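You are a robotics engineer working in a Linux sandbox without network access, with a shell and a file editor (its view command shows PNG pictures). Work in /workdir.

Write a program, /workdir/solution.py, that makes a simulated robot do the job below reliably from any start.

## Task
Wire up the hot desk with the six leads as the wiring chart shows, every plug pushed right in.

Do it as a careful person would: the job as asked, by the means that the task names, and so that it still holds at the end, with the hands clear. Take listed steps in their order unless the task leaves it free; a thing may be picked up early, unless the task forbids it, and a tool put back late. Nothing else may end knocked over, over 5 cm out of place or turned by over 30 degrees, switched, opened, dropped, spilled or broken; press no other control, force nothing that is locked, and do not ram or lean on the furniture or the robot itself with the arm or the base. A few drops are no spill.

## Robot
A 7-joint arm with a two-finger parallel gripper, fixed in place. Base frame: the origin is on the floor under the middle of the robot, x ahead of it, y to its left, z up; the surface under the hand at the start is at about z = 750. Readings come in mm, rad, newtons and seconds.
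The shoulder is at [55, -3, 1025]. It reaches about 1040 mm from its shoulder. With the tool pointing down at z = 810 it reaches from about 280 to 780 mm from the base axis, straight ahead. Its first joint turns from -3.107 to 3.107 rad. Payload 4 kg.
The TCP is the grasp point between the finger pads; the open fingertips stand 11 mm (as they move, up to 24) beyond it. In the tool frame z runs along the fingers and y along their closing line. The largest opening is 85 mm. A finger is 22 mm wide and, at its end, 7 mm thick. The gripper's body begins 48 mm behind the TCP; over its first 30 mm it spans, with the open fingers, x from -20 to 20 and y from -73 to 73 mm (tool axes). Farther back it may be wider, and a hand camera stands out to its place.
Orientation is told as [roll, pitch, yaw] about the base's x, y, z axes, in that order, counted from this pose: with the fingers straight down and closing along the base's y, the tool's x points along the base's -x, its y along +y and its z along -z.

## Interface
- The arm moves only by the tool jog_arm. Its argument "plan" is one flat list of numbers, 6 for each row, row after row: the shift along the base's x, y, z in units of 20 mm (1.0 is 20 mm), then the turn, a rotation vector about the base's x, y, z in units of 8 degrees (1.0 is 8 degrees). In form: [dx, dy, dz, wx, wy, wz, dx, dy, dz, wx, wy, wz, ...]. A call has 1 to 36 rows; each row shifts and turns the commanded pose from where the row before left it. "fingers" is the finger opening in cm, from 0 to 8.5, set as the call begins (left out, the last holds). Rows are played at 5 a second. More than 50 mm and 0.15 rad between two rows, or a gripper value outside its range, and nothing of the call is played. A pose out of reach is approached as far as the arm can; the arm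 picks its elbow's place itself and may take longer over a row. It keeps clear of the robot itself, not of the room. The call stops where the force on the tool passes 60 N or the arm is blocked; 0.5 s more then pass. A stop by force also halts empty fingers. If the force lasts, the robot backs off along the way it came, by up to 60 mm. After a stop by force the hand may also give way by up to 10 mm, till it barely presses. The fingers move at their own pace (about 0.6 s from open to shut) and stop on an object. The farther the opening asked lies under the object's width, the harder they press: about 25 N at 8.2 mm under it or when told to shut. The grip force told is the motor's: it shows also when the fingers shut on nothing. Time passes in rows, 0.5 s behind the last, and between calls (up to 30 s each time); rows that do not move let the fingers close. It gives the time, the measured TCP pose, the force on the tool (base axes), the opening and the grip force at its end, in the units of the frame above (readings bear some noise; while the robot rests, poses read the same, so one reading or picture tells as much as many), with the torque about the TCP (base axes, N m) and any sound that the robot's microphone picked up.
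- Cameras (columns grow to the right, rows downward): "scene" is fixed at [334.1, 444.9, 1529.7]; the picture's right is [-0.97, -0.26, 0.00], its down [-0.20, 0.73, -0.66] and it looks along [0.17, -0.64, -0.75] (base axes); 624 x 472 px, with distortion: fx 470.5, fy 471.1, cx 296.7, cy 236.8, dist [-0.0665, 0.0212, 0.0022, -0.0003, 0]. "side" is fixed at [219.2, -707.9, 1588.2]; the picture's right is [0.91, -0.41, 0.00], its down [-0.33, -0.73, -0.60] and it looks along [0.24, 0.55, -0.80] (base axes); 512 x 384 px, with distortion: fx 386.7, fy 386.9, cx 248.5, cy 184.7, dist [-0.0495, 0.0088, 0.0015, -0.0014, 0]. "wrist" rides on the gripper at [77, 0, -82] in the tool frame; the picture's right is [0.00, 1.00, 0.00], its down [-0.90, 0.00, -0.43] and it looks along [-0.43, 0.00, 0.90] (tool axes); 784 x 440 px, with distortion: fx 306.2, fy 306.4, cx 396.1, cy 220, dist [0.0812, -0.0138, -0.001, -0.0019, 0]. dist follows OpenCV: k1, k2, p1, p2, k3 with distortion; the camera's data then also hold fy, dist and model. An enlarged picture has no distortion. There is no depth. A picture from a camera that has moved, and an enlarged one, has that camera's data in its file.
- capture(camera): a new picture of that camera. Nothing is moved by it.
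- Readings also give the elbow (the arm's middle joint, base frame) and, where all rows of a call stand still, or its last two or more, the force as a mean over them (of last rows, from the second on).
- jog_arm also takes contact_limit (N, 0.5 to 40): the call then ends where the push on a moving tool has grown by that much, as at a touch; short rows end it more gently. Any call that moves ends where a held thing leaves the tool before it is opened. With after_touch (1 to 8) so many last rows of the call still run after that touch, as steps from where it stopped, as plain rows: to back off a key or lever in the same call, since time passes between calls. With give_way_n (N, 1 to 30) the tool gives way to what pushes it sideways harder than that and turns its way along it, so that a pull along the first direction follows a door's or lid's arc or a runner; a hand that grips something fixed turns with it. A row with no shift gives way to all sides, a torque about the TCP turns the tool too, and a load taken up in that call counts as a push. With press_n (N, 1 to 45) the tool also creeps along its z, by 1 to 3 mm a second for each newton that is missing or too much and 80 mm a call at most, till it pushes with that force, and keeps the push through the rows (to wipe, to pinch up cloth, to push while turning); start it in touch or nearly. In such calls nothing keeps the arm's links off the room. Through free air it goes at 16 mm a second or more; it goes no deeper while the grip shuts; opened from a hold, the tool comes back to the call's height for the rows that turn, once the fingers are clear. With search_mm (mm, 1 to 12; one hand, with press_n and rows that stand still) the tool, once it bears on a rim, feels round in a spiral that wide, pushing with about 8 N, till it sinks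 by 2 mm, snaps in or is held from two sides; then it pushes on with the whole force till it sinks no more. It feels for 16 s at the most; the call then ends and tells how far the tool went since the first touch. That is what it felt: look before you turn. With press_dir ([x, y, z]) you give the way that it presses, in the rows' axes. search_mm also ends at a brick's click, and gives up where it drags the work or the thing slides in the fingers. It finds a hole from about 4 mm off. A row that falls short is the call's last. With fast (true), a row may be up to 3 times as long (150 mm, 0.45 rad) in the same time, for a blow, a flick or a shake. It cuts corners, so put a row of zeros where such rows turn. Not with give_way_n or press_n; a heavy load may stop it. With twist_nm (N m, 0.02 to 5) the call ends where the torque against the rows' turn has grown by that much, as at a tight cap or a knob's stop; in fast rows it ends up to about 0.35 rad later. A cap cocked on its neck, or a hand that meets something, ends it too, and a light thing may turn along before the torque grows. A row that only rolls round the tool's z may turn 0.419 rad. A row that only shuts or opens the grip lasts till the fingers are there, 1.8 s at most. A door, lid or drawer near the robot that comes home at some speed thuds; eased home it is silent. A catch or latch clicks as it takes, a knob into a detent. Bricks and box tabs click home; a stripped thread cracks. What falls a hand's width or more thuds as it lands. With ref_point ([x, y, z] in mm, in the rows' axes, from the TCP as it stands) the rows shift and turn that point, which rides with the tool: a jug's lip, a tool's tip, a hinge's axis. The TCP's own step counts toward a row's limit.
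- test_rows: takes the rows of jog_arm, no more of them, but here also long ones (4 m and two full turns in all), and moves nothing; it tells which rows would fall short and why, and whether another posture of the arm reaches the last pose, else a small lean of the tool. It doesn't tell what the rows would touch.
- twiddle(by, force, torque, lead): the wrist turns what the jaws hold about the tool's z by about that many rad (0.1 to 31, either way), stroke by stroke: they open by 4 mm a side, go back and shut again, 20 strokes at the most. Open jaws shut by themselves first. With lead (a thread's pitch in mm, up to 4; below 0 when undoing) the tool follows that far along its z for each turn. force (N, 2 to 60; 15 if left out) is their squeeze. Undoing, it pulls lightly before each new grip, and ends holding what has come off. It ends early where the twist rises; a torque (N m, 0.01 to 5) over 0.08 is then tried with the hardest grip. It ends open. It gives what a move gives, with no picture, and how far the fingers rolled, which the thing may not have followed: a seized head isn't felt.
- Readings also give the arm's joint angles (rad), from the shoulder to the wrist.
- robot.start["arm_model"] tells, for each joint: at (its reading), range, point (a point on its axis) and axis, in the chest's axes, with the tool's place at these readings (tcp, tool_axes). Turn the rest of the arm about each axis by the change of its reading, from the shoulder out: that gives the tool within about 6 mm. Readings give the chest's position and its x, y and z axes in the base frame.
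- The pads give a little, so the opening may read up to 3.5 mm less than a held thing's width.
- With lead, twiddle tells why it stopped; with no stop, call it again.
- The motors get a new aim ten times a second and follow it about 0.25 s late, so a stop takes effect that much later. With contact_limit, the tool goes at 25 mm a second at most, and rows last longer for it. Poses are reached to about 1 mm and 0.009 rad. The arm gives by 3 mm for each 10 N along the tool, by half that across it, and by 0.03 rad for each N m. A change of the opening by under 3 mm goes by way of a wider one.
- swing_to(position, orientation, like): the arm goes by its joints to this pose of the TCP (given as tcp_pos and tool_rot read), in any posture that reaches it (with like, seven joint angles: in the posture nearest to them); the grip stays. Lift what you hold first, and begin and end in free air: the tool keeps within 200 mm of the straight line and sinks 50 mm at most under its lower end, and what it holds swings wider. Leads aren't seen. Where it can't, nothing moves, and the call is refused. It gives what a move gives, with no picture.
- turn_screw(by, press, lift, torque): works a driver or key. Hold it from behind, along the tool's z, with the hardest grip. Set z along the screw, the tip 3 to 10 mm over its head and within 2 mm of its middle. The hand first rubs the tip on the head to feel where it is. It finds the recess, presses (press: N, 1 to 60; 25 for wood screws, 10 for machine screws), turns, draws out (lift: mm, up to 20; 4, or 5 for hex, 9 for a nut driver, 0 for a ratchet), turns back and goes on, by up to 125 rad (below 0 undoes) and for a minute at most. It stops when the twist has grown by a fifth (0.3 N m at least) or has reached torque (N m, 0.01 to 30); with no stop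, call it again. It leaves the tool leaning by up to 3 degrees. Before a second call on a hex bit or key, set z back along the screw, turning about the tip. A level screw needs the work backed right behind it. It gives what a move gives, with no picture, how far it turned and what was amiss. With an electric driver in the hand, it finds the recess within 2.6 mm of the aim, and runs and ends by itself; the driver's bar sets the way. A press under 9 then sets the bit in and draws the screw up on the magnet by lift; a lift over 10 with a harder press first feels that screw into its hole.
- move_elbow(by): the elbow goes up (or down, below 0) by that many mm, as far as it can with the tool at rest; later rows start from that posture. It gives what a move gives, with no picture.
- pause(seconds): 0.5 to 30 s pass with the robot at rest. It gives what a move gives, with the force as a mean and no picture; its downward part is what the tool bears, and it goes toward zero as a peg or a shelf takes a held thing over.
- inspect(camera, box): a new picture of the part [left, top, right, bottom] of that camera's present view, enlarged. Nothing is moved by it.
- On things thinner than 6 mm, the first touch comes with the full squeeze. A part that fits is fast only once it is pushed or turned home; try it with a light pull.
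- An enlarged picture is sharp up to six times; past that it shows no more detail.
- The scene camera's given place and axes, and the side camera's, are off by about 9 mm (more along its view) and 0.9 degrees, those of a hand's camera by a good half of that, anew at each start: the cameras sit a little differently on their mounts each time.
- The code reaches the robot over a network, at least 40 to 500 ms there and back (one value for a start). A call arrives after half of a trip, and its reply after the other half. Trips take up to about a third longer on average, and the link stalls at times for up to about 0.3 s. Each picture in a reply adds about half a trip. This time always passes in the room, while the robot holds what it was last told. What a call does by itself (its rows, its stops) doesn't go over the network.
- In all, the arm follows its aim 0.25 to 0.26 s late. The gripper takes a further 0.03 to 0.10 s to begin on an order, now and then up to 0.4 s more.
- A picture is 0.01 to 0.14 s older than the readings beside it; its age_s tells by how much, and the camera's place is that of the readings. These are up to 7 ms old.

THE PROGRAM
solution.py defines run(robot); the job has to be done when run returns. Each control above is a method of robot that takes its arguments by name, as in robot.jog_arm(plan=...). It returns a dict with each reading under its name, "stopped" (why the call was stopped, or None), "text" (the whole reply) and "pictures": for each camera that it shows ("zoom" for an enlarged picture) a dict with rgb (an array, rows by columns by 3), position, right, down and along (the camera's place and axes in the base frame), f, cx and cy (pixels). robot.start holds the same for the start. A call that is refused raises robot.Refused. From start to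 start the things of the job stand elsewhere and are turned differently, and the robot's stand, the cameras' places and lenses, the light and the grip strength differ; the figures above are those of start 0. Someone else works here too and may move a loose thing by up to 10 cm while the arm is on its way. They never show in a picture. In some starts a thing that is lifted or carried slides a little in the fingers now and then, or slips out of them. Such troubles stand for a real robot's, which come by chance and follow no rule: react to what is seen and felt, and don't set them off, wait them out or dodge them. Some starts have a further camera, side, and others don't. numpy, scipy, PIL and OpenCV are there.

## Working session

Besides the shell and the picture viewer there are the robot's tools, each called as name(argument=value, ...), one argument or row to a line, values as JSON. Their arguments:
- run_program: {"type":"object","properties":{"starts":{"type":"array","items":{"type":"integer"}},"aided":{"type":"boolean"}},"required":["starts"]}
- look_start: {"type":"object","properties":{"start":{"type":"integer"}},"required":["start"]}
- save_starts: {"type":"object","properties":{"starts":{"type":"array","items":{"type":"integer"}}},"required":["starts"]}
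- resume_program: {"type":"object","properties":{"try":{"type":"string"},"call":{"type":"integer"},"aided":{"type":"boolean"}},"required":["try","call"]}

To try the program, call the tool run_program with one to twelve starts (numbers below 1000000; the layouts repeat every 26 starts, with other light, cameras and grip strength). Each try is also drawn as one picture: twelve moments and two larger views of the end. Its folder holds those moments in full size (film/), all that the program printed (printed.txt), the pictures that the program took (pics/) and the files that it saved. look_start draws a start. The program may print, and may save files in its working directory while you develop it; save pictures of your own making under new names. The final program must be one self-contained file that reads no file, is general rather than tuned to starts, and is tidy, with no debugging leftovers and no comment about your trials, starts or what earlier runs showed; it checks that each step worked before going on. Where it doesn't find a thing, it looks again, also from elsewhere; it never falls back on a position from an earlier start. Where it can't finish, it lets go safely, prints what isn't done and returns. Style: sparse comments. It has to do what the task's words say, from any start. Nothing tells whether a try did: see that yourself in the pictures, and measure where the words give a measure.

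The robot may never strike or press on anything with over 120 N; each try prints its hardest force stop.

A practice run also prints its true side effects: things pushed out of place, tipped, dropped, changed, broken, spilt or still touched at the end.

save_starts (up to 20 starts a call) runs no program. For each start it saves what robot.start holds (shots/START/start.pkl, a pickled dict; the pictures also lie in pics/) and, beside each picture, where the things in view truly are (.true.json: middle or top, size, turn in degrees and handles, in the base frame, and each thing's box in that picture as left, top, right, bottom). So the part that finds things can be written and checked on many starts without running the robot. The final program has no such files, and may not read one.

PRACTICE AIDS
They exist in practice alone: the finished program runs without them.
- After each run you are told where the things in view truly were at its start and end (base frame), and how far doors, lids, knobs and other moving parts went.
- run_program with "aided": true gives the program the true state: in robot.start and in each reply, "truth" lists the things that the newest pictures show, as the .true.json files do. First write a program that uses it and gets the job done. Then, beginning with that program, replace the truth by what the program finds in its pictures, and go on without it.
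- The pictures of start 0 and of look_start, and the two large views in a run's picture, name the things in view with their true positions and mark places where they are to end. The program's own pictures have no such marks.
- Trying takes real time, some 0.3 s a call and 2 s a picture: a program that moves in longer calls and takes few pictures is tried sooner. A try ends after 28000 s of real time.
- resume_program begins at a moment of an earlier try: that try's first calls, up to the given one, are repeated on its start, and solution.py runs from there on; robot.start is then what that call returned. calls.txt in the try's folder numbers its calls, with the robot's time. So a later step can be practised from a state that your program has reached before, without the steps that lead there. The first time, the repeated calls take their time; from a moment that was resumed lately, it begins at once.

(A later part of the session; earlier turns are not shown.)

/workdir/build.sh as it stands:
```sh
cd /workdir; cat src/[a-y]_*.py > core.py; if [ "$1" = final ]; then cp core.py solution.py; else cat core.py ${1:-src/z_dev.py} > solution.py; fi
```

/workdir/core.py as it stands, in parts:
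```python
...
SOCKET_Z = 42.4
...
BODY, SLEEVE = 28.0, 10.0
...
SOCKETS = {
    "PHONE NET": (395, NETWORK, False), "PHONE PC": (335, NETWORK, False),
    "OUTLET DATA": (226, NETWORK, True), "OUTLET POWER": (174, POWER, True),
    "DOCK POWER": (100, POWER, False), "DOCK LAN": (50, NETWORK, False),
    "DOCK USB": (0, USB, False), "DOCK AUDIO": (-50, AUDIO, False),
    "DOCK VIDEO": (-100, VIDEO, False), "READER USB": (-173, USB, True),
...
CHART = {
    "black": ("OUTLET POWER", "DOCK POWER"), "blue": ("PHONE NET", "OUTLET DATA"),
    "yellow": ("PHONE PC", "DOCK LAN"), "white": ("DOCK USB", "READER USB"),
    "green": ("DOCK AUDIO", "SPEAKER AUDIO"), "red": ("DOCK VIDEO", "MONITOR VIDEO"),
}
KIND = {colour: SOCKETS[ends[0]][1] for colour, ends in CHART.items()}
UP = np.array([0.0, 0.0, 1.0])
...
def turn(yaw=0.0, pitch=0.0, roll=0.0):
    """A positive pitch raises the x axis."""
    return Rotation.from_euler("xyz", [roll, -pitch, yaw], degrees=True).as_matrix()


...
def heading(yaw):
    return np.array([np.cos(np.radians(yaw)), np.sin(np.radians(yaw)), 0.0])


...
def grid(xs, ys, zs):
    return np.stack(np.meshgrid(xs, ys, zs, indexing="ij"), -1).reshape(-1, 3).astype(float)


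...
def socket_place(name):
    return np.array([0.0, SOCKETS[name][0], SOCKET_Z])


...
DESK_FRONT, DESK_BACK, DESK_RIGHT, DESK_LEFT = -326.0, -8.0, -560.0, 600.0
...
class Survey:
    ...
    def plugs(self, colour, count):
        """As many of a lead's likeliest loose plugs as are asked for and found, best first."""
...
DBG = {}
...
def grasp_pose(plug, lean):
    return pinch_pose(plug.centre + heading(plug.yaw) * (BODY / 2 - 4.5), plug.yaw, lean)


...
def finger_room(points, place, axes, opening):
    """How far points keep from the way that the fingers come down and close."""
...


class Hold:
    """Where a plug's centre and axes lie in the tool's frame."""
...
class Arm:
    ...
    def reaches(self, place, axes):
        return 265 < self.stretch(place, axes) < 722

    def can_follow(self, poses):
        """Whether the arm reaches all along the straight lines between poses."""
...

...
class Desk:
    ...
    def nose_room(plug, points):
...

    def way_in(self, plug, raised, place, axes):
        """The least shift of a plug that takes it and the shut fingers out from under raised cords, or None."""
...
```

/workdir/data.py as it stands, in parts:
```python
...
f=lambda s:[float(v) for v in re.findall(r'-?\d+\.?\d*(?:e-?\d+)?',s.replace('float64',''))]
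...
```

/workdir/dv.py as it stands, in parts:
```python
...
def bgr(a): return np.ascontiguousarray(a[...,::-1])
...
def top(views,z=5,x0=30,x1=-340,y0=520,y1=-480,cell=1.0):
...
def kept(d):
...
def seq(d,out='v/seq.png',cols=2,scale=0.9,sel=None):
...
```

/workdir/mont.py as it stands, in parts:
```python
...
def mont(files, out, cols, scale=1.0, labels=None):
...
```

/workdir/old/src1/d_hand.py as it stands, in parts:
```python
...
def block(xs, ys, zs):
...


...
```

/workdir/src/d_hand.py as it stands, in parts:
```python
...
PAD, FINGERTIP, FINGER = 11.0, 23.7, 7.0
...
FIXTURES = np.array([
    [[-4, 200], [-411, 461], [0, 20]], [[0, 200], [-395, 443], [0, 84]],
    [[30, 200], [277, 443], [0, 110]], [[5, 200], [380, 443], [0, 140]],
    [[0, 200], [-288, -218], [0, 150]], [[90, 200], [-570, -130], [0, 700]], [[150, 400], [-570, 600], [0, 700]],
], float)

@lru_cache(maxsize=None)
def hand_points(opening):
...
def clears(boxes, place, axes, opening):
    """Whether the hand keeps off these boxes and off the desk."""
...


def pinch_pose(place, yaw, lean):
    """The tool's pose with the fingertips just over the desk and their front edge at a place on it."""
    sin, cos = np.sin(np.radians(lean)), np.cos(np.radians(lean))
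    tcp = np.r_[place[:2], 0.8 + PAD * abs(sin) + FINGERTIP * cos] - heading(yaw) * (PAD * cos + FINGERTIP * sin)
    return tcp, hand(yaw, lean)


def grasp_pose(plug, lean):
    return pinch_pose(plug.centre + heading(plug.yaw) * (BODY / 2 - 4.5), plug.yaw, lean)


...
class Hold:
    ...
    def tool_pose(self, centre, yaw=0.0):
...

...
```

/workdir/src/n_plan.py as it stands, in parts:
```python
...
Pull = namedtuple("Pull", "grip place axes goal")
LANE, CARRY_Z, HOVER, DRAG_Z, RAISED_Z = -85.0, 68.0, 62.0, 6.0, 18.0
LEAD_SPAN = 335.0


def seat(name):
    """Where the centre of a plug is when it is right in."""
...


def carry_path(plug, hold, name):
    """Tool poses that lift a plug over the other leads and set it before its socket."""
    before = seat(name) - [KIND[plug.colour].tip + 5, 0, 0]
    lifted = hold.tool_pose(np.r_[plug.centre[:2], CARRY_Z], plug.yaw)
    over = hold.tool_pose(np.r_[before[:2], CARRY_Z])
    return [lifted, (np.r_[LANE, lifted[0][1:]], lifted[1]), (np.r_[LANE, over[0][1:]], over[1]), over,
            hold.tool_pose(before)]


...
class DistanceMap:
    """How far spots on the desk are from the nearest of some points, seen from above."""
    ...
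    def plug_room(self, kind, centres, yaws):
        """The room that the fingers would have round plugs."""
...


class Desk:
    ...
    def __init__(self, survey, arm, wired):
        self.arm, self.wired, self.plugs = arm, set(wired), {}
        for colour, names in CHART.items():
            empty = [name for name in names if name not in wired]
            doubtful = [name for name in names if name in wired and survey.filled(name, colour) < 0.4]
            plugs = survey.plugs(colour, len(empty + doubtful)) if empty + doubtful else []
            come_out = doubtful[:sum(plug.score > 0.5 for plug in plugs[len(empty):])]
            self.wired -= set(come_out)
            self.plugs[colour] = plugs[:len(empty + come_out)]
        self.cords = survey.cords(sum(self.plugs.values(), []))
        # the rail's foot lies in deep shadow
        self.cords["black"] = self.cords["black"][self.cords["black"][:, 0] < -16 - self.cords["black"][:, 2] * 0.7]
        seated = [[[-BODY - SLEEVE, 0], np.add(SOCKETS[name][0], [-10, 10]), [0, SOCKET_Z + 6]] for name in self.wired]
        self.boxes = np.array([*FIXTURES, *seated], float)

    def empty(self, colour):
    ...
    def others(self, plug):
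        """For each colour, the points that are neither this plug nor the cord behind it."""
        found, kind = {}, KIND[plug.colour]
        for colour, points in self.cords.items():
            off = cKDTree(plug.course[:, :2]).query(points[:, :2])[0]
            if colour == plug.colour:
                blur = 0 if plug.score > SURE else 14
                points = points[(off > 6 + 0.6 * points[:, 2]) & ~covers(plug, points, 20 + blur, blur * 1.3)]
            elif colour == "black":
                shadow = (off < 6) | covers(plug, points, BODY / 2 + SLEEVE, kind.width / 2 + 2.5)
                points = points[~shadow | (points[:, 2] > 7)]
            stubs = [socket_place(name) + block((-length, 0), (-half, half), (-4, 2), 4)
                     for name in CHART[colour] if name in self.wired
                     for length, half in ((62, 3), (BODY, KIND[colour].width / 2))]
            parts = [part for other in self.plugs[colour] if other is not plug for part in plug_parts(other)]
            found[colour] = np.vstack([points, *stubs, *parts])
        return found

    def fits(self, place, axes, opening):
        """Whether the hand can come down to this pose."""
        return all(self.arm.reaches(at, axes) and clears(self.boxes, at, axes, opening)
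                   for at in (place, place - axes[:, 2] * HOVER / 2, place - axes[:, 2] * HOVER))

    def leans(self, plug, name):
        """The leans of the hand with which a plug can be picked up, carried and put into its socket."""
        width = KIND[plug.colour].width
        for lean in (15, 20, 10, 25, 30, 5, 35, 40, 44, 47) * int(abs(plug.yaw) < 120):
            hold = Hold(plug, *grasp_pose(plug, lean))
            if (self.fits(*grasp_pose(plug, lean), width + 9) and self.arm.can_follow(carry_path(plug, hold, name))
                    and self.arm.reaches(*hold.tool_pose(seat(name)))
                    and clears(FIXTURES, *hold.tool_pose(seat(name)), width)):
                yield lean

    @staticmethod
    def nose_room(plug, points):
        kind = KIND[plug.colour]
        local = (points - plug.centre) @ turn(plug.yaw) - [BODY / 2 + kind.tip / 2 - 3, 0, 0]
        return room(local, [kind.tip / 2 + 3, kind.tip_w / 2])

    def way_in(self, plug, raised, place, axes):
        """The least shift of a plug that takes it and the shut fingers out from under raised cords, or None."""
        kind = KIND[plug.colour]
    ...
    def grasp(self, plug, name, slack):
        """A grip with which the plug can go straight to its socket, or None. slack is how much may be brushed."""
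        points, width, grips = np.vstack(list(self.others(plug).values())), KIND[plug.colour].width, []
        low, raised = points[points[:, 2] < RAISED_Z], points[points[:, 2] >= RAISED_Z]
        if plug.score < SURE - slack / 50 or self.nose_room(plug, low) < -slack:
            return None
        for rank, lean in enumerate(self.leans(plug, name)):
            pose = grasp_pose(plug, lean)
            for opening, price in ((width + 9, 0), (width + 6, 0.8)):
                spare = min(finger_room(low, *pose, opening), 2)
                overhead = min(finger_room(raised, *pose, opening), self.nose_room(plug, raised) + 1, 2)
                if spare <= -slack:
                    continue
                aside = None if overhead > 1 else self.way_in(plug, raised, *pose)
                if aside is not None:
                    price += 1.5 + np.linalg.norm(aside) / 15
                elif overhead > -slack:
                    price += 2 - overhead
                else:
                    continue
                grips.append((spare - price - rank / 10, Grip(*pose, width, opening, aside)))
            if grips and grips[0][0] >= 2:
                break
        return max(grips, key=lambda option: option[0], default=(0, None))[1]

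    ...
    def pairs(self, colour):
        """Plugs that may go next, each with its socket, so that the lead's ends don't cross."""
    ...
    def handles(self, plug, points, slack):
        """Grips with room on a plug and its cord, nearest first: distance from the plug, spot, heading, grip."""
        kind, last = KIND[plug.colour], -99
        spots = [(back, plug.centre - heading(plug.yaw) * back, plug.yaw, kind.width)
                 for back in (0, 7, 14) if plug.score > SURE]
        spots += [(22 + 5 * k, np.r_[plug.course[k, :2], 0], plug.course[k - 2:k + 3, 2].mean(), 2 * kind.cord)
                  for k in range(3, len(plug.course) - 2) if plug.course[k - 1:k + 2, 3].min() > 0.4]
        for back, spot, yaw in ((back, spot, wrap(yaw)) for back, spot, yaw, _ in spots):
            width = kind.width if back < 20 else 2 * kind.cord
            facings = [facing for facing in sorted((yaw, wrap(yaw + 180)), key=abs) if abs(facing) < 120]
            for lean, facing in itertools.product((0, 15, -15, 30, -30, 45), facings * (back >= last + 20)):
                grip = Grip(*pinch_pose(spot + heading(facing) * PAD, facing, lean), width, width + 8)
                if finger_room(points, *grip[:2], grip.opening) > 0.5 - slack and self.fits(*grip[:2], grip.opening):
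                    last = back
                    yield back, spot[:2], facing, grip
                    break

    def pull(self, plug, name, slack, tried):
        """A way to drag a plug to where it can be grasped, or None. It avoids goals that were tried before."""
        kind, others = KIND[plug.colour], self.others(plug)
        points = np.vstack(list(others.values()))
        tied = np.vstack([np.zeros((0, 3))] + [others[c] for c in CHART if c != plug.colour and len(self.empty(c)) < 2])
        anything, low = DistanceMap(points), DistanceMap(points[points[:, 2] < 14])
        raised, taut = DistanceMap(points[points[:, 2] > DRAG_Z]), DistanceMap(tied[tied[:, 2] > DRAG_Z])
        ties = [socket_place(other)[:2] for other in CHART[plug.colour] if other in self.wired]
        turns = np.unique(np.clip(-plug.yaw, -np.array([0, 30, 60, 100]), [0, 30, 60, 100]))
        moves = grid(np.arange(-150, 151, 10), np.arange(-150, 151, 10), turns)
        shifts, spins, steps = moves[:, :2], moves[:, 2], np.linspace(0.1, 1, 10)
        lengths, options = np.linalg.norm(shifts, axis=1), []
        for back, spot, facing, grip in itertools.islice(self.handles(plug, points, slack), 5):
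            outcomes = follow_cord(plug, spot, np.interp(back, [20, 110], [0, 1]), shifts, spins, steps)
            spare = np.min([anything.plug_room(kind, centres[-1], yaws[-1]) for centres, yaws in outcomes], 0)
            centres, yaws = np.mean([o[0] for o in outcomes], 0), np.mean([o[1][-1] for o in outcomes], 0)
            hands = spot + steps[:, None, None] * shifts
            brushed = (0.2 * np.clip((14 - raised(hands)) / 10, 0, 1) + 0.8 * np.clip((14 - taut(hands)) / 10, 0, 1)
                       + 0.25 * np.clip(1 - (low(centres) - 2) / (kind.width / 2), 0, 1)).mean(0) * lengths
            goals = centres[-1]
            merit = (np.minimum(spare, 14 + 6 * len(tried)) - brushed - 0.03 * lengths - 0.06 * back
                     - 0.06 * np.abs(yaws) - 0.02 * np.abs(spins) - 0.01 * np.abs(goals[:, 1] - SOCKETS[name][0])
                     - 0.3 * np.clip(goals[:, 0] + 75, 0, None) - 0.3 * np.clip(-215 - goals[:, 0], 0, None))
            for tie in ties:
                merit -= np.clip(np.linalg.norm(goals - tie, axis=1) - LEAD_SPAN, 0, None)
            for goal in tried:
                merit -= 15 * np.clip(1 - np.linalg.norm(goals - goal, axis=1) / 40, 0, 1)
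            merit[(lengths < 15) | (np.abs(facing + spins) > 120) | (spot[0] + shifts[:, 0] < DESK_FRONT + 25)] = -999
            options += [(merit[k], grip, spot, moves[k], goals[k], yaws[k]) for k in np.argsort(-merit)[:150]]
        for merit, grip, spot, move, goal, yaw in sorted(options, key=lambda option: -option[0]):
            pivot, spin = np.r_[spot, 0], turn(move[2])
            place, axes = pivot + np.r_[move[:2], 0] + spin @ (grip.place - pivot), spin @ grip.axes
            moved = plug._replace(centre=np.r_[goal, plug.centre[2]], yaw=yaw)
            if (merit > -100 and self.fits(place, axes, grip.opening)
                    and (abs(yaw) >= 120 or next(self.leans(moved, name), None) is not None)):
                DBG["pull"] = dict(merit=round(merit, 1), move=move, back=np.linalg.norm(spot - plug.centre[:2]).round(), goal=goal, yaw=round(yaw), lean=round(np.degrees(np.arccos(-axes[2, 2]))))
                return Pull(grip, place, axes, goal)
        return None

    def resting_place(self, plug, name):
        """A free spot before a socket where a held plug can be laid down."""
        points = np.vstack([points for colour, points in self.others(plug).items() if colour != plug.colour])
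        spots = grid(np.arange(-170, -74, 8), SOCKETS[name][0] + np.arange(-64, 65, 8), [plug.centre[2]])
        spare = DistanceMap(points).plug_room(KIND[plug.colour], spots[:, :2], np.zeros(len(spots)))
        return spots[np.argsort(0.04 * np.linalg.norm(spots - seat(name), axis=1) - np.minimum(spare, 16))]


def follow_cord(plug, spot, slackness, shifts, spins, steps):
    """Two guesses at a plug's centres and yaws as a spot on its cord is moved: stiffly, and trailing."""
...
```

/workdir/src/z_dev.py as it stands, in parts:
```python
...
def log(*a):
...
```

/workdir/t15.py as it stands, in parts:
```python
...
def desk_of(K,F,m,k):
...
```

```bash
cd /workdir && python - <<'E'
s=open('src/n_plan.py').read()
a=s.index("    def pull(self"); b=s.index("    def resting_place(")
s=s[:a]+'''    def pull(self, plug, name, slack, tried):
        """A way to drag a plug to where it can be grasped, or None. It avoids goals that were tried before."""
        kind, others = KIND[plug.colour], self.others(plug)
        points = np.vstack(list(others.values()))
        tied = np.vstack([np.zeros((0, 3))] + [others[c] for c in CHART if c != plug.colour and len(self.empty(c)) < 2])
        anything, low = DistanceMap(points), DistanceMap(points[points[:, 2] < RAISED_Z])
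        loose, taut = DistanceMap(points[points[:, 2] > DRAG_Z]), DistanceMap(tied[tied[:, 2] > DRAG_Z + 1])
        ties = [socket_place(other)[:2] for other in CHART[plug.colour] if other in self.wired]
        # once a lead's other end is in, the plug springs back from a turn and from part of a shift
        most = np.array([0] if ties and abs(plug.yaw) < 100 else [0, 30, 60, 100])
        stops = (-1, -3) if ties else (-1,)
        moves = grid(np.arange(-150, 151, 10), np.arange(-150, 151, 10), np.unique(np.clip(-plug.yaw, -most, most)))
        shifts, spins, steps = moves[:, :2], moves[:, 2], np.linspace(0.1, 1, 10)
        lengths, options = np.linalg.norm(shifts, axis=1), []
        for back, spot, facing, grip in itertools.islice(self.handles(plug, points, slack), 5):
            outcomes = follow_cord(plug, spot, np.interp(back, [20, 110], [0, 1]), shifts, spins, steps)
            spare = np.min([bonus + distances.plug_room(kind, centres[k], yaws[k]) for centres, yaws in outcomes
                            for k in stops for distances, bonus in ((low, 0), (anything, 8))], 0)
            centres, yaws = np.mean([o[0] for o in outcomes], 0), np.mean([o[1][-1] for o in outcomes], 0)
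            hands, goals = spot + steps[:, None, None] * shifts, centres[-1]
            strained = np.maximum.accumulate(taut(hands) < min(13, taut(spot[None])[0] - 1)).mean(0) * lengths
            brushed = (0.2 * np.clip((14 - loose(hands)) / 10, 0, 1)
                       + 0.25 * np.clip(1 - (low(centres) - 2) / (kind.width / 2), 0, 1)).mean(0) * lengths
            merit = (np.minimum(spare, 14 + 6 * len(tried)) - brushed - strained - 0.03 * lengths - 0.06 * back
                     - 0.06 * np.abs(yaws) - 0.02 * np.abs(spins) - 0.01 * np.abs(goals[:, 1] - SOCKETS[name][0])
                     - 0.3 * np.clip(goals[:, 0] + 65, 0, None) - 0.3 * np.clip(-215 - goals[:, 0], 0, None))
            for tie in ties:
                merit -= np.clip(np.linalg.norm(goals - tie, axis=1) - LEAD_SPAN, 0, None)
            for goal in tried:
                merit -= 15 * np.clip(1 - np.linalg.norm(goals - goal, axis=1) / 40, 0, 1)
            allowed = ((lengths > 15) & (np.abs(facing + spins) < 120) & (spot[0] + shifts[:, 0] > DESK_FRONT + 25)
                       & (strained <= slack) & (merit > -4 - 3 * slack))
            best = [k for k in np.argsort(-merit) if allowed[k]][:150]
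            options += [(merit[k], grip, spot, moves[k], goals[k], yaws[k]) for k in best]
        for merit, grip, spot, move, goal, yaw in sorted(options, key=lambda option: -option[0]):
            pivot, spin = np.r_[spot, 0], turn(move[2])
            place, axes = pivot + np.r_[move[:2], 0] + spin @ (grip.place - pivot), spin @ grip.axes
            moved = plug._replace(centre=np.r_[goal, plug.centre[2]], yaw=yaw)
            if self.fits(place, axes, grip.opening) and (abs(yaw) >= 120 or any(self.leans(moved, name))):
                DBG["pull"] = dict(merit=round(merit, 1), move=move, back=np.linalg.norm(spot - plug.centre[:2]).round(), goal=goal, yaw=round(yaw), lean=round(np.degrees(np.arccos(-axes[2, 2] * 0.99999))))
                return Pull(grip, place, axes, goal)
        return None

'''+s[b:]
s=s.replace("finger_room(points, *grip[:2], grip.opening) > 0.5 - slack and self.fits(*grip[:2], grip.opening)","finger_room(points, *grip[:2], grip.opening) > 0.5 - slack and self.fits(*grip[:2], grip.opening)")
open('src/n_plan.py','w').write(s)
E
bash build.sh; cat > t16.py <<'E'
import sys,re
from t15 import *
from data import f
def cases(dirs):
    for d in dirs:
        n=None
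        for l in open(d+'/log.txt').read().split('\n'):
            if '] survey ' in l: n=int(l.split()[2])
            m=re.search(r'PULL (\w+) (\[.*?\])',l)
            if m and not (d.endswith('017_start4') and n>18): yield d,n,m.group(1),np.array(f(m.group(2)))
ims=[];lab=[];last=None
for d,n,c,pos in cases(sys.argv[1:]):
    if d!=last: K,F,m=kept(d); S=[k for k in K if k['what']=='survey']; last=d
    views,D=desk_of(K,F,m,S[n])
    txt=''
    t0=time.time()
    for slack in (0,3,8,20):
        g=[(p,name,D.grasp(p,name,slack)) for p,name in D.pairs(c)]; g=[x for x in g if x[2]]
        if g:
            p,name,g=g[0]; txt=f"GRASP s{slack} lean {np.degrees(np.arccos(-g.axes[2,2])):.0f} aside {g.aside}"; q=None; break
        q=[(p,D.pull(p,name,slack,[])) for p,name in D.pairs(c)]; q=[x for x in q if x[1]]
        if q:
            p,q=q[0]; txt=f"pull s{slack} m {DBG['pull']['merit']} bk {DBG['pull']['back']} {DBG['pull']['move']}"; break
    else: p=D.plugs[c][0]; q=None
    print(d[9:],n,c,len(D.empty(c)),p.centre[:2].round(),round(p.yaw),txt,round(time.time()-t0,1))
    if len(D.empty(c))==1:
        x,y=p.centre[:2]; x0=min(30,x+130); im=bgr(top(views,x0=x0,x1=x0-260,y0=y+130,y1=y-130)).copy()
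        P=lambda a:(int(y+130-a[1]),int(x0-a[0]))
        if q: cv2.arrowedLine(im,P(q.grip.place+q.grip.axes[:,2]*23),P(q.place+q.axes[:,2]*23),(255,255,255),1,cv2.LINE_AA)
        elif txt and g.aside is not None: cv2.arrowedLine(im,P(p.centre),P(p.centre+g.aside),(255,0,255),2,cv2.LINE_AA)
        ims.append(im); lab.append(f"{d[14:]}/{n} {txt[:8]}")
mont(ims,'v/seq.png',6,0.95,lab)
E
OMP_NUM_THREADS=1 python t16.py runs/017_start{1,3,4,5,6,8,10,11,12,13,14} runs/016_start7
```

```text
start1 2 black 2 [-156.  224.] 3 pull s0 m 9.6 bk 37.0 [-10. -30.  -3.] 0.2
start1 4 black 1 [-133.  258.] 44 pull s0 m 4.4 bk 37.0 [-20. -80.   0.] 0.3
start1 5 black 1 [-129.  225.] 42 GRASP s0 lean 15 aside [-4. -4.  0.] 0.3
start1 7 yellow 2 [-172.  332.] -12 GRASP s0 lean 5 aside [0. 0. 0.] 0.1
start1 14 red 2 [ -26. -220.] -18 pull s0 m 9.4 bk 37.0 [-50.   10.   21.5] 0.8
start1 16 red 1 [ -26. -163.] 10 pull s3 m -6.1 bk 67.0 [-30. -60.   0.] 0.6
start1 17 red 1 [-222.  -90.] 77 pull s0 m 3.5 bk 37.0 [ 10. -90.   0.] 0.5
start1 18 red 1 [-168. -146.] 27 pull s0 m 8.1 bk 37.0 [-30. -30.   0.] 0.4
start3 11 white 1 [ -41. -295.] -43 pull s3 m 7.2 bk 37.0 [-30.   0.   0.] 1.1
start4 3 blue 1 [-69. 165.] -33 GRASP s0 lean 15 aside [0. 0. 0.] 0.3
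start4 4 blue 1 [-203.  206.] -67 pull s0 m 2.1 bk 14.0 [100.  60.   0.] 0.5
start4 8 white 2 [-114. -251.] 0 pull s0 m 7.6 bk 37.0 [-40. -20.   0.] 0.4
start4 13 red 2 [ -26. -250.] -24 pull s0 m 6.0 bk 72.0 [-60.   40.   35.5] 0.7
start4 14 red 2 [ -73. -202.] -22 pull s0 m 0.1 bk 37.0 [-60.  30.   0.] 0.8
start4 16 red 1 [ -28. -188.] 2 pull s0 m 8.9 bk 37.0 [-40. -30.   0.] 0.4
start4 17 red 1 [ -26. -188.] 12 pull s0 m 8.3 bk 37.0 [-40. -30.   0.] 0.4
start4 18 red 1 [ -25. -182.] 14 pull s0 m 7.9 bk 37.0 [-40. -40.   0.] 0.4
start5 2 blue 2 [-63.  90.] 23 GRASP s0 lean 15 aside [  0. -12.   0.] 0.4
start5 4 blue 1 [-153.  142.] -48 pull s0 m 3.1 bk 62.0 [-30. -40.   0.] 0.5
start5 5 blue 1 [-164.  163.] -56 pull s0 m 4.4 bk 0.0 [ 80. -30.   0.] 0.3
start5 7 yellow 2 [-29. 374.] 0 pull s0 m 7.3 bk 37.0 [-40. -10.   0.] 0.2
start5 14 white 2 [-168. -298.] 23 pull s0 m 9.8 bk 0.0 [-20. -10. -23.] 0.3
start6 2 black 2 [-154.  228.] 22 pull s0 m 9.5 bk 37.0 [  0.  -20.  -21.5] 0.3
start6 4 black 1 [-154.  265.] 53 pull s0 m 4.1 bk 37.0 [-30. -70.   0.] 0.3
start6 12 white 2 [-111. -326.] -7 pull s0 m 7.0 bk 37.0 [-30. -20.   0.] 0.5
start8 9 blue 2 [-122.  -86.] -20 pull s0 m 2.5 bk 47.0 [-70.  20.  20.] 0.5
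start8 11 blue 1 [-161.  139.] -68 pull s3 m -12.0 bk 67.0 [-10. -40.   0.] 1.6
start8 12 blue 1 [-162.  138.] -70 pull s3 m -11.6 bk 67.0 [-20. -30.   0.] 1.6
start8 15 white 1 [-178. -261.] 6 pull s0 m -2.2 bk 37.0 [-70.  40.   0.] 0.3
start10 4 yellow 2 [-95. 382.] -11 GRASP s0 lean 15 aside [  8. -16.   0.] 0.6
start10 6 yellow 1 [-122.  233.] 36 GRASP s0 lean 15 aside [ -8. -16.   0.] 0.1
start10 10 green 2 [-45. -87.] -3 pull s0 m 10.6 bk 7.0 [-20.  20.   3.] 0.3
start10 13 white 2 [-167. -290.] -26 pull s0 m 6.9 bk 37.0 [-50.  -10.   25.5] 0.4
start11 10 white 2 [ -56. -342.] 27 pull s0 m 5.6 bk 42.0 [-40. -20. -27.] 0.2
start12 3 yellow 2 [-188.  330.] 37 pull s0 m 4.3 bk 37.0 [40. 70.  0.] 0.2
start12 4 yellow 2 [-188.  330.] 36 pull s0 m 4.4 bk 37.0 [40. 70.  0.] 0.2
start12 11 white 2 [-119. -281.] -12 pull s0 m 4.1 bk 92.0 [ 40.  -20.   11.5] 0.3
start12 13 white 1 [ -97. -323.] -63 pull s0 m 1.1 bk 37.0 [20. 30.  0.] 0.2
start12 15 blue 1 [-29. 144.] -34 pull s8 m 7.3 bk 37.0 [-40. -10.   0.] 1.0
start12 16 blue 1 [-103.  116.] -53 pull s0 m 2.7 bk 37.0 [10. 30.  0.] 0.4
start13 9 red 1 [ -73. -137.] 43 pull s0 m 7.4 bk 37.0 [-60.  30.   0.] 0.2
start14 2 blue 2 [-77. 108.] 28 GRASP s0 lean 15 aside [-4. 12.  0.] 0.4
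start14 3 blue 2 [-109.  119.] 36 pull s0 m 3.0 bk 87.0 [30. 20.  0.] 0.3
start14 4 blue 2 [-79. 198.] 33 GRASP s0 lean 15 aside [0. 4. 0.] 0.2
start14 5 blue 2 [-118.  213.] 27 pull s0 m 11.0 bk 0.0 [  0.  30. -27.] 0.2
start14 11 yellow 2 [-170.  221.] -4 pull s0 m 4.6 bk 52.0 [-40.   50.    4.5] 0.2
start14 15 blue 1 [-35.  39.] -34 pull s8 m -15.3 bk 37.0 [-20.  40.   0.] 0.7
start14 16 blue 1 [-84.  64.] -68 GRASP s3 lean 10 aside [-12. -12.   0.] 1.3
start14 17 blue 1 [-86.  67.] -67 GRASP s3 lean 30 aside [-16. -16.   0.] 0.8
start14 18 blue 1 [-88.  70.] -67 GRASP s3 lean 44 aside [-20. -16.   0.] 0.6
start14 19 green 1 [-66.  82.] -20 GRASP s0 lean 15 aside [0. 0. 0.] 0.2
start14 20 green 1 [-65.  81.] -17 GRASP s0 lean 15 aside [0. 0. 0.] 0.2
start7 8 blue 1 [-43. 146.] -27 pull s3 m 8.5 bk 37.0 [-30. -10.   0.] 0.5
start7 9 blue 1 [-155.  220.] -57 pull s0 m 4.7 bk 37.0 [-30.  70.   0.] 0.3
start7 11 red 1 [-127.  -45.] 27 pull s8 m -1.0 bk 0.0 [ 10. -80.   0.] 1.2
start7 12 red 1 [-112.  -74.] 38 pull s3 m 1.7 bk 42.0 [-60.  20.   0.] 0.9
start7 13 white 1 [-39. -24.] 27 pull s0 m 9.2 bk 37.0 [-30.  20.   0.] 0.4
start7 15 red 1 [-195.  -94.] 67 pull s8 m -15.4 bk 47.0 [ -50. -130.    0.] 1.0
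```

View /workdir/v/seq.png

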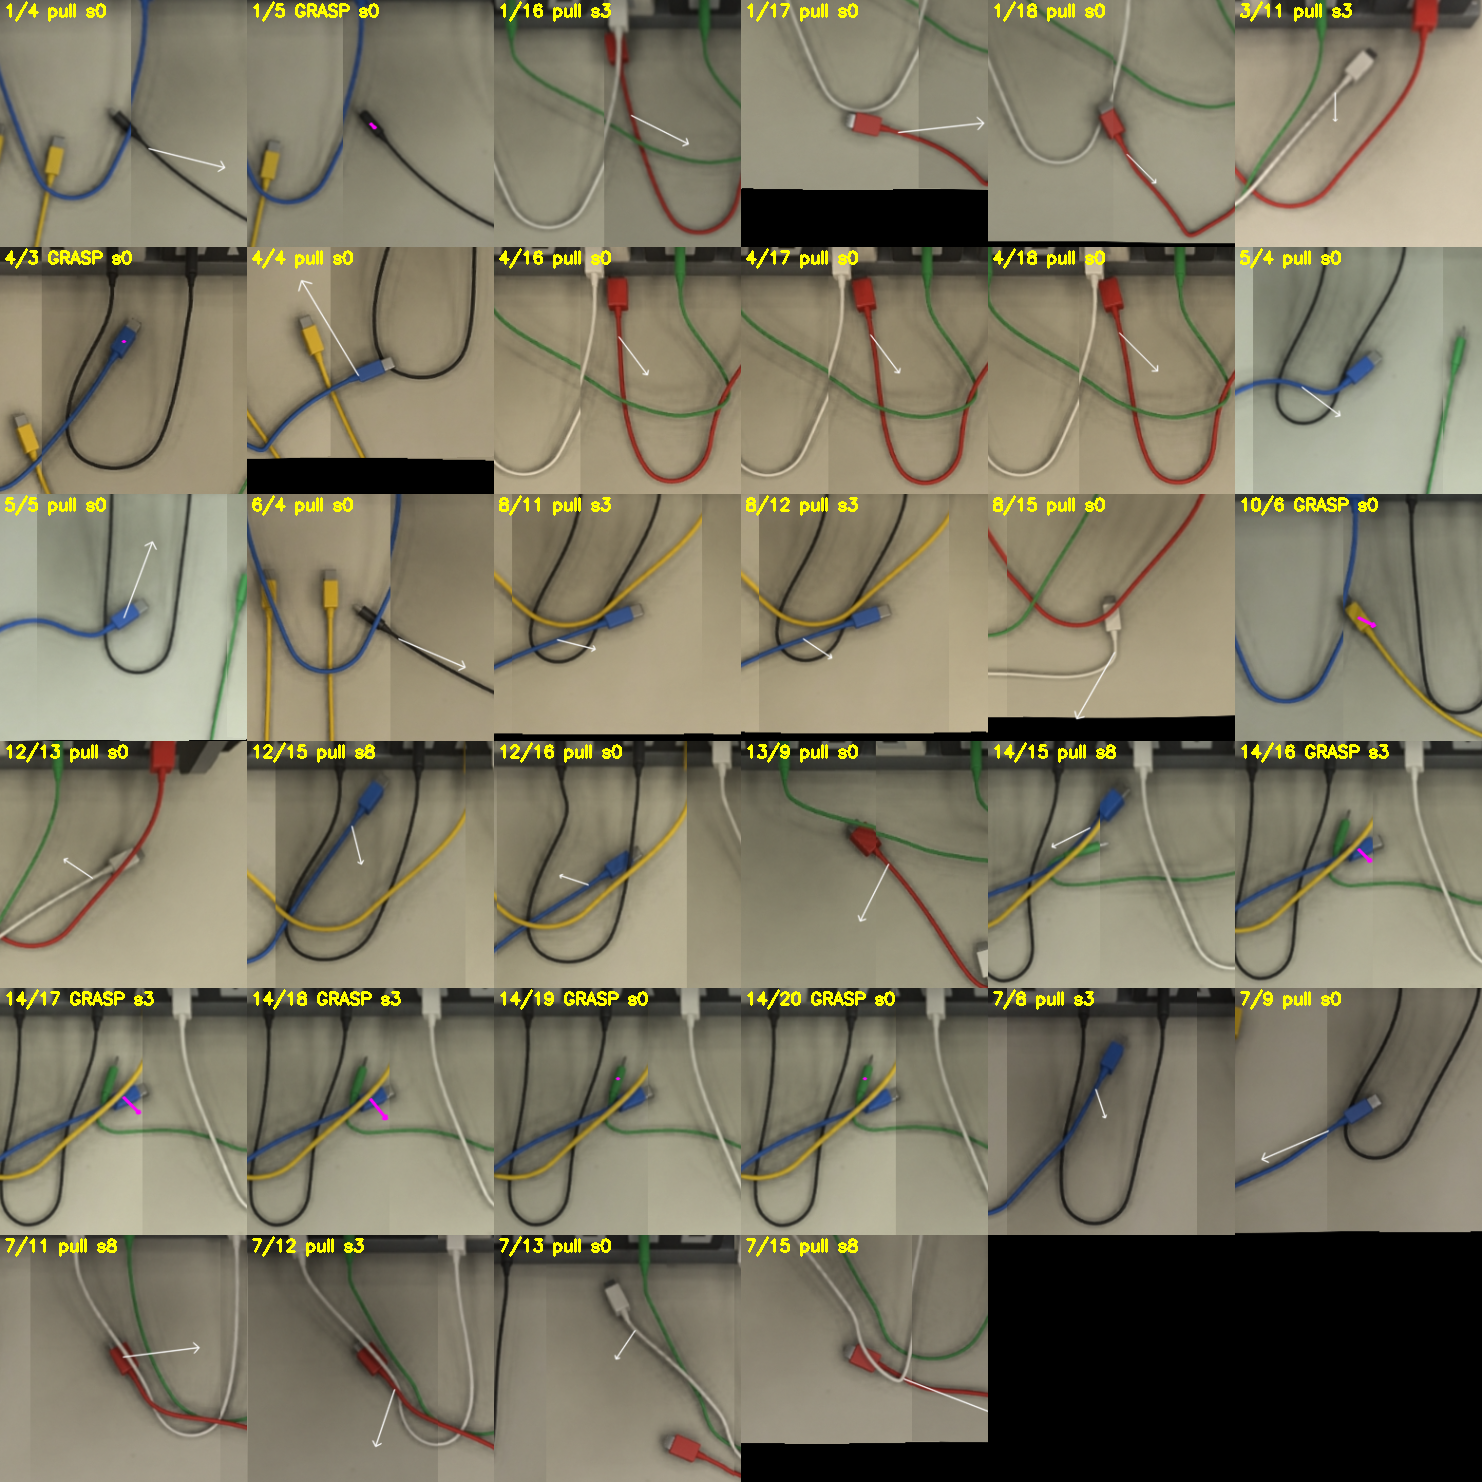

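```bash
cd /workdir && python - <<'E'
def edit(path,*pairs):
    s=open(path).read()
    for a,b in pairs:
        assert s.count(a)==1,(s.count(a),a)
        s=s.replace(a,b)
    open(path,'w').write(s)
s=open('src/d_hand.py').read()
a=s.index("@lru_cache"); b=s.index("def pinch_pose")
s=s[:a]+'''def hand_parts(opening):
    """The x, y and z ranges of the boxes that make up one half of the hand, in the tool's frame."""
    gap = opening / 2
    return np.array([((-PAD, PAD), (gap, gap + FINGER), (5, FINGERTIP)), ((-13, 13), (gap, gap + 16), (-15, 5)),
                     ((-16, 16), (gap, gap + 32), (-35, -15)), ((-20, 20), (0, 68), (-78, -45)),
                     ((-52, 45), (0, 45), (-310, -76)), ((45, 83), (0, 45), (-100, -81))])


@lru_cache(maxsize=None)
def hand_points(opening):
    half = np.vstack([block(*part, 14) for part in hand_parts(opening)])
    return np.vstack([half, half * [1, -1, 1]])


def clears_fixtures(place, axes, opening):
    """Whether the hand keeps off the fixtures and the desk."""
    points = (place + hand_points(opening) @ axes.T)[:, None]
    inside = (points > FIXTURES[..., 0] - 1.5) & (points < FIXTURES[..., 1] + 1.5)
    return not inside.all(2).any() and points[..., 2].min() > -1


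def clears_points(points, place, axes, opening):
    """Whether the hand keeps off points as it comes down along its fingers and closes them."""
    x, y, z = ((points - place) @ axes).T[..., None]
    limits = hand_parts(opening)[..., 1] + 2
    return not np.any((abs(x) < limits[:, 0]) & (abs(y) < limits[:, 1]) & (z < limits[:, 2]))


'''+s[b:]
open('src/d_hand.py','w').write(s)
edit('src/n_plan.py',
('''        seated = [[[-BODY - SLEEVE, 0], np.add(SOCKETS[name][0], [-10, 10]), [0, SOCKET_Z + 6]] for name in self.wired]
        self.boxes = np.array([*FIXTURES, *seated], float)
''','''        self.seated = np.vstack([NOTHING] + [seated_parts(name, 4) for name in self.wired])
'''),
('''            stubs = [socket_place(name) + block((-length, 0), (-half, half), (-4, 2), 4)
                     for name in CHART[colour] if name in self.wired
                     for length, half in ((62, 3), (BODY, KIND[colour].width / 2))]
''','''            stubs = [seated_parts(name, 24) for name in CHART[colour] if name in self.wired]
'''),
('''        return all(self.arm.reaches(at, axes) and clears(self.boxes, at, axes, opening)
                   for at in (place, place - axes[:, 2] * HOVER / 2, place - axes[:, 2] * HOVER))
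''','''        return (all(self.arm.reaches(at, axes) and clears_fixtures(at, axes, opening)
                    for at in (place, place - axes[:, 2] * HOVER / 2, place - axes[:, 2] * HOVER))
                and clears_points(self.seated, place, axes, opening))
'''),
("clears(FIXTURES, *hold","clears_fixtures(*hold"),
("np.vstack([np.zeros((0, 3))] + [others","np.vstack([NOTHING] + [others"),
("LEAD_SPAN = 335.0\n","LEAD_SPAN = 335.0\nNOTHING = np.zeros((0, 3))\n"),
('''def carry_path(plug, hold, name):
    """Tool poses that lift a plug over the other leads and set it before its socket."""
    before = seat(name) - [KIND[plug.colour].tip + 5, 0, 0]
    lifted = hold.tool_pose(np.r_[plug.centre[:2], CARRY_Z], plug.yaw)
    over = hold.tool_pose(np.r_[before[:2], CARRY_Z])
    return [lifted, (np.r_[LANE, lifted[0][1:]], lifted[1]), (np.r_[LANE, over[0][1:]], over[1]), over,
            hold.tool_pose(before)]
''','''def seated_parts(name, cord):
    """Points that fill a seated plug and a length of its cord."""
    kind = SOCKETS[name][1]
    parts = ((BODY, kind.width / 2, kind.height / 2), (BODY + SLEEVE + cord, 3.5, 3.5))
    return socket_place(name) + np.vstack([block((-x, 0), (-y, y), (-z, z), 4) for x, y, z in parts])


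def carry_path(plug, hold, name, aside=None):
    """Tool poses that lift a plug over the other leads and set it before its socket."""
    starts = [plug.centre] if aside is None else [plug.centre + UP * DRAG_Z, plug.centre + UP * DRAG_Z + aside]
    out = [hold.tool_pose(centre, plug.yaw) for centre in (*starts, np.r_[starts[-1][:2], CARRY_Z])]
    before = seat(name) - [KIND[plug.colour].tip + 5, 0, 0]
    over = hold.tool_pose(np.r_[before[:2], CARRY_Z])
    lane = [(np.r_[LANE, place[1:]], axes) for place, axes in (out[-1], over)]
    return [*out, *lane, over, hold.tool_pose(before)]
'''))
E
bash build.sh; OMP_NUM_THREADS=1 python t16.py runs/017_start{1,3,4,12,13} runs/016_start7 | grep " 1 \["
```

```text
start1 4 black 1 [-133.  258.] 44 pull s0 m 4.4 bk 37.0 [-20. -80.   0.] 0.4
start1 5 black 1 [-129.  225.] 42 GRASP s0 lean 15 aside [-4. -4.  0.] 0.3
start1 16 red 1 [ -26. -163.] 10 pull s3 m -6.1 bk 67.0 [-30. -60.   0.] 0.7
start1 17 red 1 [-222.  -90.] 77 pull s0 m 3.5 bk 37.0 [ 10. -90.   0.] 0.4
start1 18 red 1 [-168. -146.] 27 pull s0 m 8.1 bk 37.0 [-30. -30.   0.] 0.4
start3 11 white 1 [ -41. -295.] -43 pull s3 m 7.2 bk 37.0 [-30.   0.   0.] 1.0
start4 3 blue 1 [-69. 165.] -33 GRASP s0 lean 15 aside [0. 0. 0.] 0.3
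start4 4 blue 1 [-203.  206.] -67 pull s0 m 2.1 bk 14.0 [100.  60.   0.] 0.4
start4 16 red 1 [ -28. -188.] 2 pull s0 m 8.9 bk 37.0 [-40. -30.   0.] 0.4
start4 17 red 1 [ -26. -188.] 12 pull s0 m 8.3 bk 37.0 [-40. -30.   0.] 0.4
start4 18 red 1 [ -25. -182.] 14 pull s0 m 7.9 bk 37.0 [-40. -40.   0.] 0.3
start12 13 white 1 [ -97. -323.] -63 pull s0 m 1.1 bk 37.0 [20. 30.  0.] 0.2
start12 15 blue 1 [-29. 144.] -34 pull s8 m 7.4 bk 37.0 [-40. -10.   0.] 1.5
start12 16 blue 1 [-103.  116.] -53 pull s0 m 2.7 bk 37.0 [10. 30.  0.] 0.5
start13 9 red 1 [ -73. -137.] 43 pull s0 m 7.4 bk 37.0 [-60.  30.   0.] 0.2
start7 8 blue 1 [-43. 146.] -27 pull s3 m 8.5 bk 37.0 [-30. -10.   0.] 0.9
start7 9 blue 1 [-155.  220.] -57 pull s0 m 4.7 bk 37.0 [-30.  70.   0.] 0.3
start7 11 red 1 [-127.  -45.] 27 pull s8 m -1.0 bk 0.0 [ 10. -80.   0.] 1.4
start7 12 red 1 [-112.  -74.] 38 pull s3 m 1.7 bk 42.0 [-60.  20.   0.] 1.2
start7 13 white 1 [-39. -24.] 27 pull s0 m 9.2 bk 37.0 [-30.  20.   0.] 0.4
start7 15 red 1 [-195.  -94.] 67 pull s8 m -15.4 bk 47.0 [ -50. -130.    0.] 1.1
```

```bash
cd /workdir && cat > t17.py <<'E'
from t15 import *
for d,n,c in [('017_start4',16,'red'),('017_start1',16,'red'),('017_start3',11,'white'),('017_start12',15,'blue'),('016_start7',8,'blue'),('016_start7',13,'white')]:
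    K,F,m=kept('runs/'+d); S=[k for k in K if k['what']=='survey']; views,D=desk_of(K,F,m,S[n])
    p,name=D.pairs(c)[0]; w=KIND[c].width
    pts=np.vstack(list(D.others(p).values())); low=pts[pts[:,2]<18]; hi=pts[pts[:,2]>=18]
    print(d,n,p.centre,round(p.yaw),round(p.score,2),'nose',round(D.nose_room(p,low),1))
    for lean in (15,30,40,47):
        pose=grasp_pose(p,lean); hold=Hold(p,*pose)
        print('  ',lean,'fix',int(clears_fixtures(*pose,w+9)),'seated',int(clears_points(D.seated,*pose,w+9)),int(clears_points(D.seated,*pose,w+6)),'follow',int(D.arm.can_follow(carry_path(p,hold,name))),'seat',int(clears_fixtures(*hold.tool_pose(seat(name)),w)),'low',round(finger_room(low,*pose,w+6),1),'in',D.way_in(p,hi,*pose))
E
OMP_NUM_THREADS=1 python t17.py
```

```text
017_start4 16 [ -28.1 -187.9    5.5] 2 0.67 nose 72.3
   15 fix 1 seated 0 0 follow 1 seat 1 low 48.4 in [-20.  -8.   0.]
   30 fix 1 seated 0 0 follow 1 seat 1 low 42.8 in [-12.  -8.   0.]
   40 fix 1 seated 0 0 follow 1 seat 1 low 38.2 in [-8. -8.  0.]
   47 fix 1 seated 0 0 follow 1 seat 1 low 33.7 in [-8. -8.  0.]
017_start1 16 [ -26.4 -162.9    5.5] 10 0.63 nose 96.9
   15 fix 1 seated 0 0 follow 1 seat 1 low 70.3 in [-28.   8.   0.]
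   30 fix 1 seated 0 0 follow 1 seat 1 low 60.9 in [-20.  12.   0.]
   40 fix 1 seated 0 0 follow 1 seat 1 low 52.3 in [-16.  12.   0.]
   47 fix 1 seated 0 0 follow 1 seat 1 low 45.2 in [-12.  16.   0.]
017_start3 11 [ -41.1 -294.6    5. ] -43 0.9 nose 60.7
   15 fix 0 seated 0 0 follow 1 seat 0 low 44.3 in [-12. -12.   0.]
   30 fix 1 seated 0 0 follow 1 seat 1 low 43.9 in [-12. -12.   0.]
   40 fix 1 seated 0 0 follow 1 seat 1 low 42.8 in [-12. -12.   0.]
   47 fix 1 seated 0 0 follow 1 seat 1 low 42.5 in [-12. -12.   0.]
017_start12 15 [-29.3 144.4   6. ] -34 0.79 nose 70.0
   15 fix 0 seated 0 0 follow 1 seat 1 low 52.6 in [-24. -16.   0.]
   30 fix 1 seated 0 0 follow 1 seat 1 low 52.6 in [-28.   4.   0.]
   40 fix 1 seated 0 0 follow 1 seat 1 low 52.0 in [-24.   0.   0.]
   47 fix 1 seated 0 0 follow 1 seat 1 low 49.6 in [-20.   0.   0.]
016_start7 8 [-42.7 146.5   6. ] -27 0.86 nose 65.2
   15 fix 1 seated 0 0 follow 1 seat 1 low 46.8 in [-12. -16.   0.]
   30 fix 1 seated 0 0 follow 1 seat 1 low 45.3 in [-12.   0.   0.]
   40 fix 1 seated 0 0 follow 1 seat 1 low 39.4 in [-8.  0.  0.]
   47 fix 1 seated 0 0 follow 0 seat 1 low 33.8 in [-4.  0.  0.]
016_start7 13 [-39.2 -24.1   5. ] 27 0.86 nose 73.3
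   15 fix 1 seated 0 0 follow 1 seat 1 low 47.6 in [-24.  -4.   0.]
   30 fix 1 seated 0 0 follow 1 seat 1 low 40.2 in [-16.   0.   0.]
   40 fix 1 seated 0 0 follow 1 seat 1 low 34.0 in [-12.   0.   0.]
   47 fix 1 seated 0 0 follow 1 seat 1 low 29.0 in [-8.  0.  0.]
```

```bash
cd /workdir && cat > ed.py <<'E'
def edit(path,*pairs):
    s=open(path).read()
    for a,b in pairs:
        assert s.count(a)==1,(s.count(a),a)
        s=s.replace(a,b)
    open(path,'w').write(s)
def between(path,a,b,new):
    s=open(path).read(); i=s.index(a); j=s.index(b,i) if b else len(s)
    open(path,'w').write(s[:i]+new+s[j:])
E
python - <<'E'
from ed import *
edit('src/d_hand.py',
('''def grasp_pose(plug, lean):
    return pinch_pose(plug.centre + heading(plug.yaw) * (BODY / 2 - 4.5), plug.yaw, lean)''','''def grasp_pose(plug, lean, back=0):
    return pinch_pose(plug.centre + heading(plug.yaw) * (BODY / 2 - 4.5 - back), plug.yaw, lean)'''),
("[..., 1] + 2\n","[..., 1] + 1\n"))
between('src/n_plan.py',"    def leans(","    @staticmethod",'''    def poses(self, plug, name, backs=(0,)):
        """Poses of the hand from which a plug can be picked up, carried and put into its socket, best first."""
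        width = KIND[plug.colour].width
        for back, lean in itertools.product(backs, (15, 20, 10, 25, 30, 5, 35, 40, 44, 47)):
            pose = grasp_pose(plug, lean, back)
            hold = Hold(plug, *pose)
            if (abs(plug.yaw) < 120 and self.fits(*pose, width + 9) and self.arm.can_follow(carry_path(plug, hold, name))
                    and self.arm.reaches(*hold.tool_pose(seat(name)))
                    and clears_fixtures(*hold.tool_pose(seat(name)), width)):
                yield pose

''')
edit('src/n_plan.py',
('''        for rank, lean in enumerate(self.leans(plug, name)):
            pose = grasp_pose(plug, lean)
''','''        for rank, pose in enumerate(self.poses(plug, name, (0, 4, 8) if slack > 3 else (0,))):
'''),
("any(self.leans(moved, name))","any(self.poses(moved, name))"),
("seated_parts(name, 4)","seated_parts(name, 0)"))
E
bash build.sh; cat > t17.py <<'E'
from t15 import *
for d,n,c in [('017_start4',16,'red'),('017_start4',18,'red'),('017_start1',16,'red'),('017_start3',11,'white'),('017_start12',15,'blue'),('016_start7',8,'blue'),('016_start7',13,'white')]:
    K,F,m=kept('runs/'+d); S=[k for k in K if k['what']=='survey']; views,D=desk_of(K,F,m,S[n])
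    p,name=D.pairs(c)[0]; w=KIND[c].width
    for s in (0,3,8):
        g=D.grasp(p,name,s)
        print(d,n,s,g and (round(np.degrees(np.arccos(-g.axes[2,2]))),(p.centre-g.place)@g.axes,g.opening,g.aside),end=' | ')
    print()
E
OMP_NUM_THREADS=1 python t17.py
```

```text
017_start4 16 0 (47, array([ 3.8,  0. , 24.5]), 29, array([ 0., -8.,  0.])) | 017_start4 16 3 (47, array([ 3.8,  0. , 24.5]), 29, array([ 0., -8.,  0.])) | 017_start4 16 8 (47, array([ 3.8,  0. , 24.5]), 29, array([ 0., -8.,  0.])) | 
017_start4 18 0 None | 017_start4 18 3 None | 017_start4 18 8 (44, array([ 0.3, -0. , 27.5]), 29, array([  0., -16.,   0.])) | 
017_start1 16 0 None | 017_start1 16 3 None | 017_start1 16 8 (40, array([-3.8,  0. , 30. ]), 29, array([-4., 16.,  0.])) | 
017_start3 11 0 None | 017_start3 11 3 None | 017_start3 11 8 None | 
017_start12 15 0 None | 017_start12 15 3 None | 017_start12 15 8 None | 
016_start7 8 0 None | 016_start7 8 3 None | 016_start7 8 8 (35, array([-2.2, -0. , 26.6]), 23, array([0., 0., 0.])) | 
016_start7 13 0 None | 016_start7 13 3 None | 016_start7 13 8 (44, array([ 0.7, -0. , 27.9]), 25, array([0., 0., 0.])) | 
```

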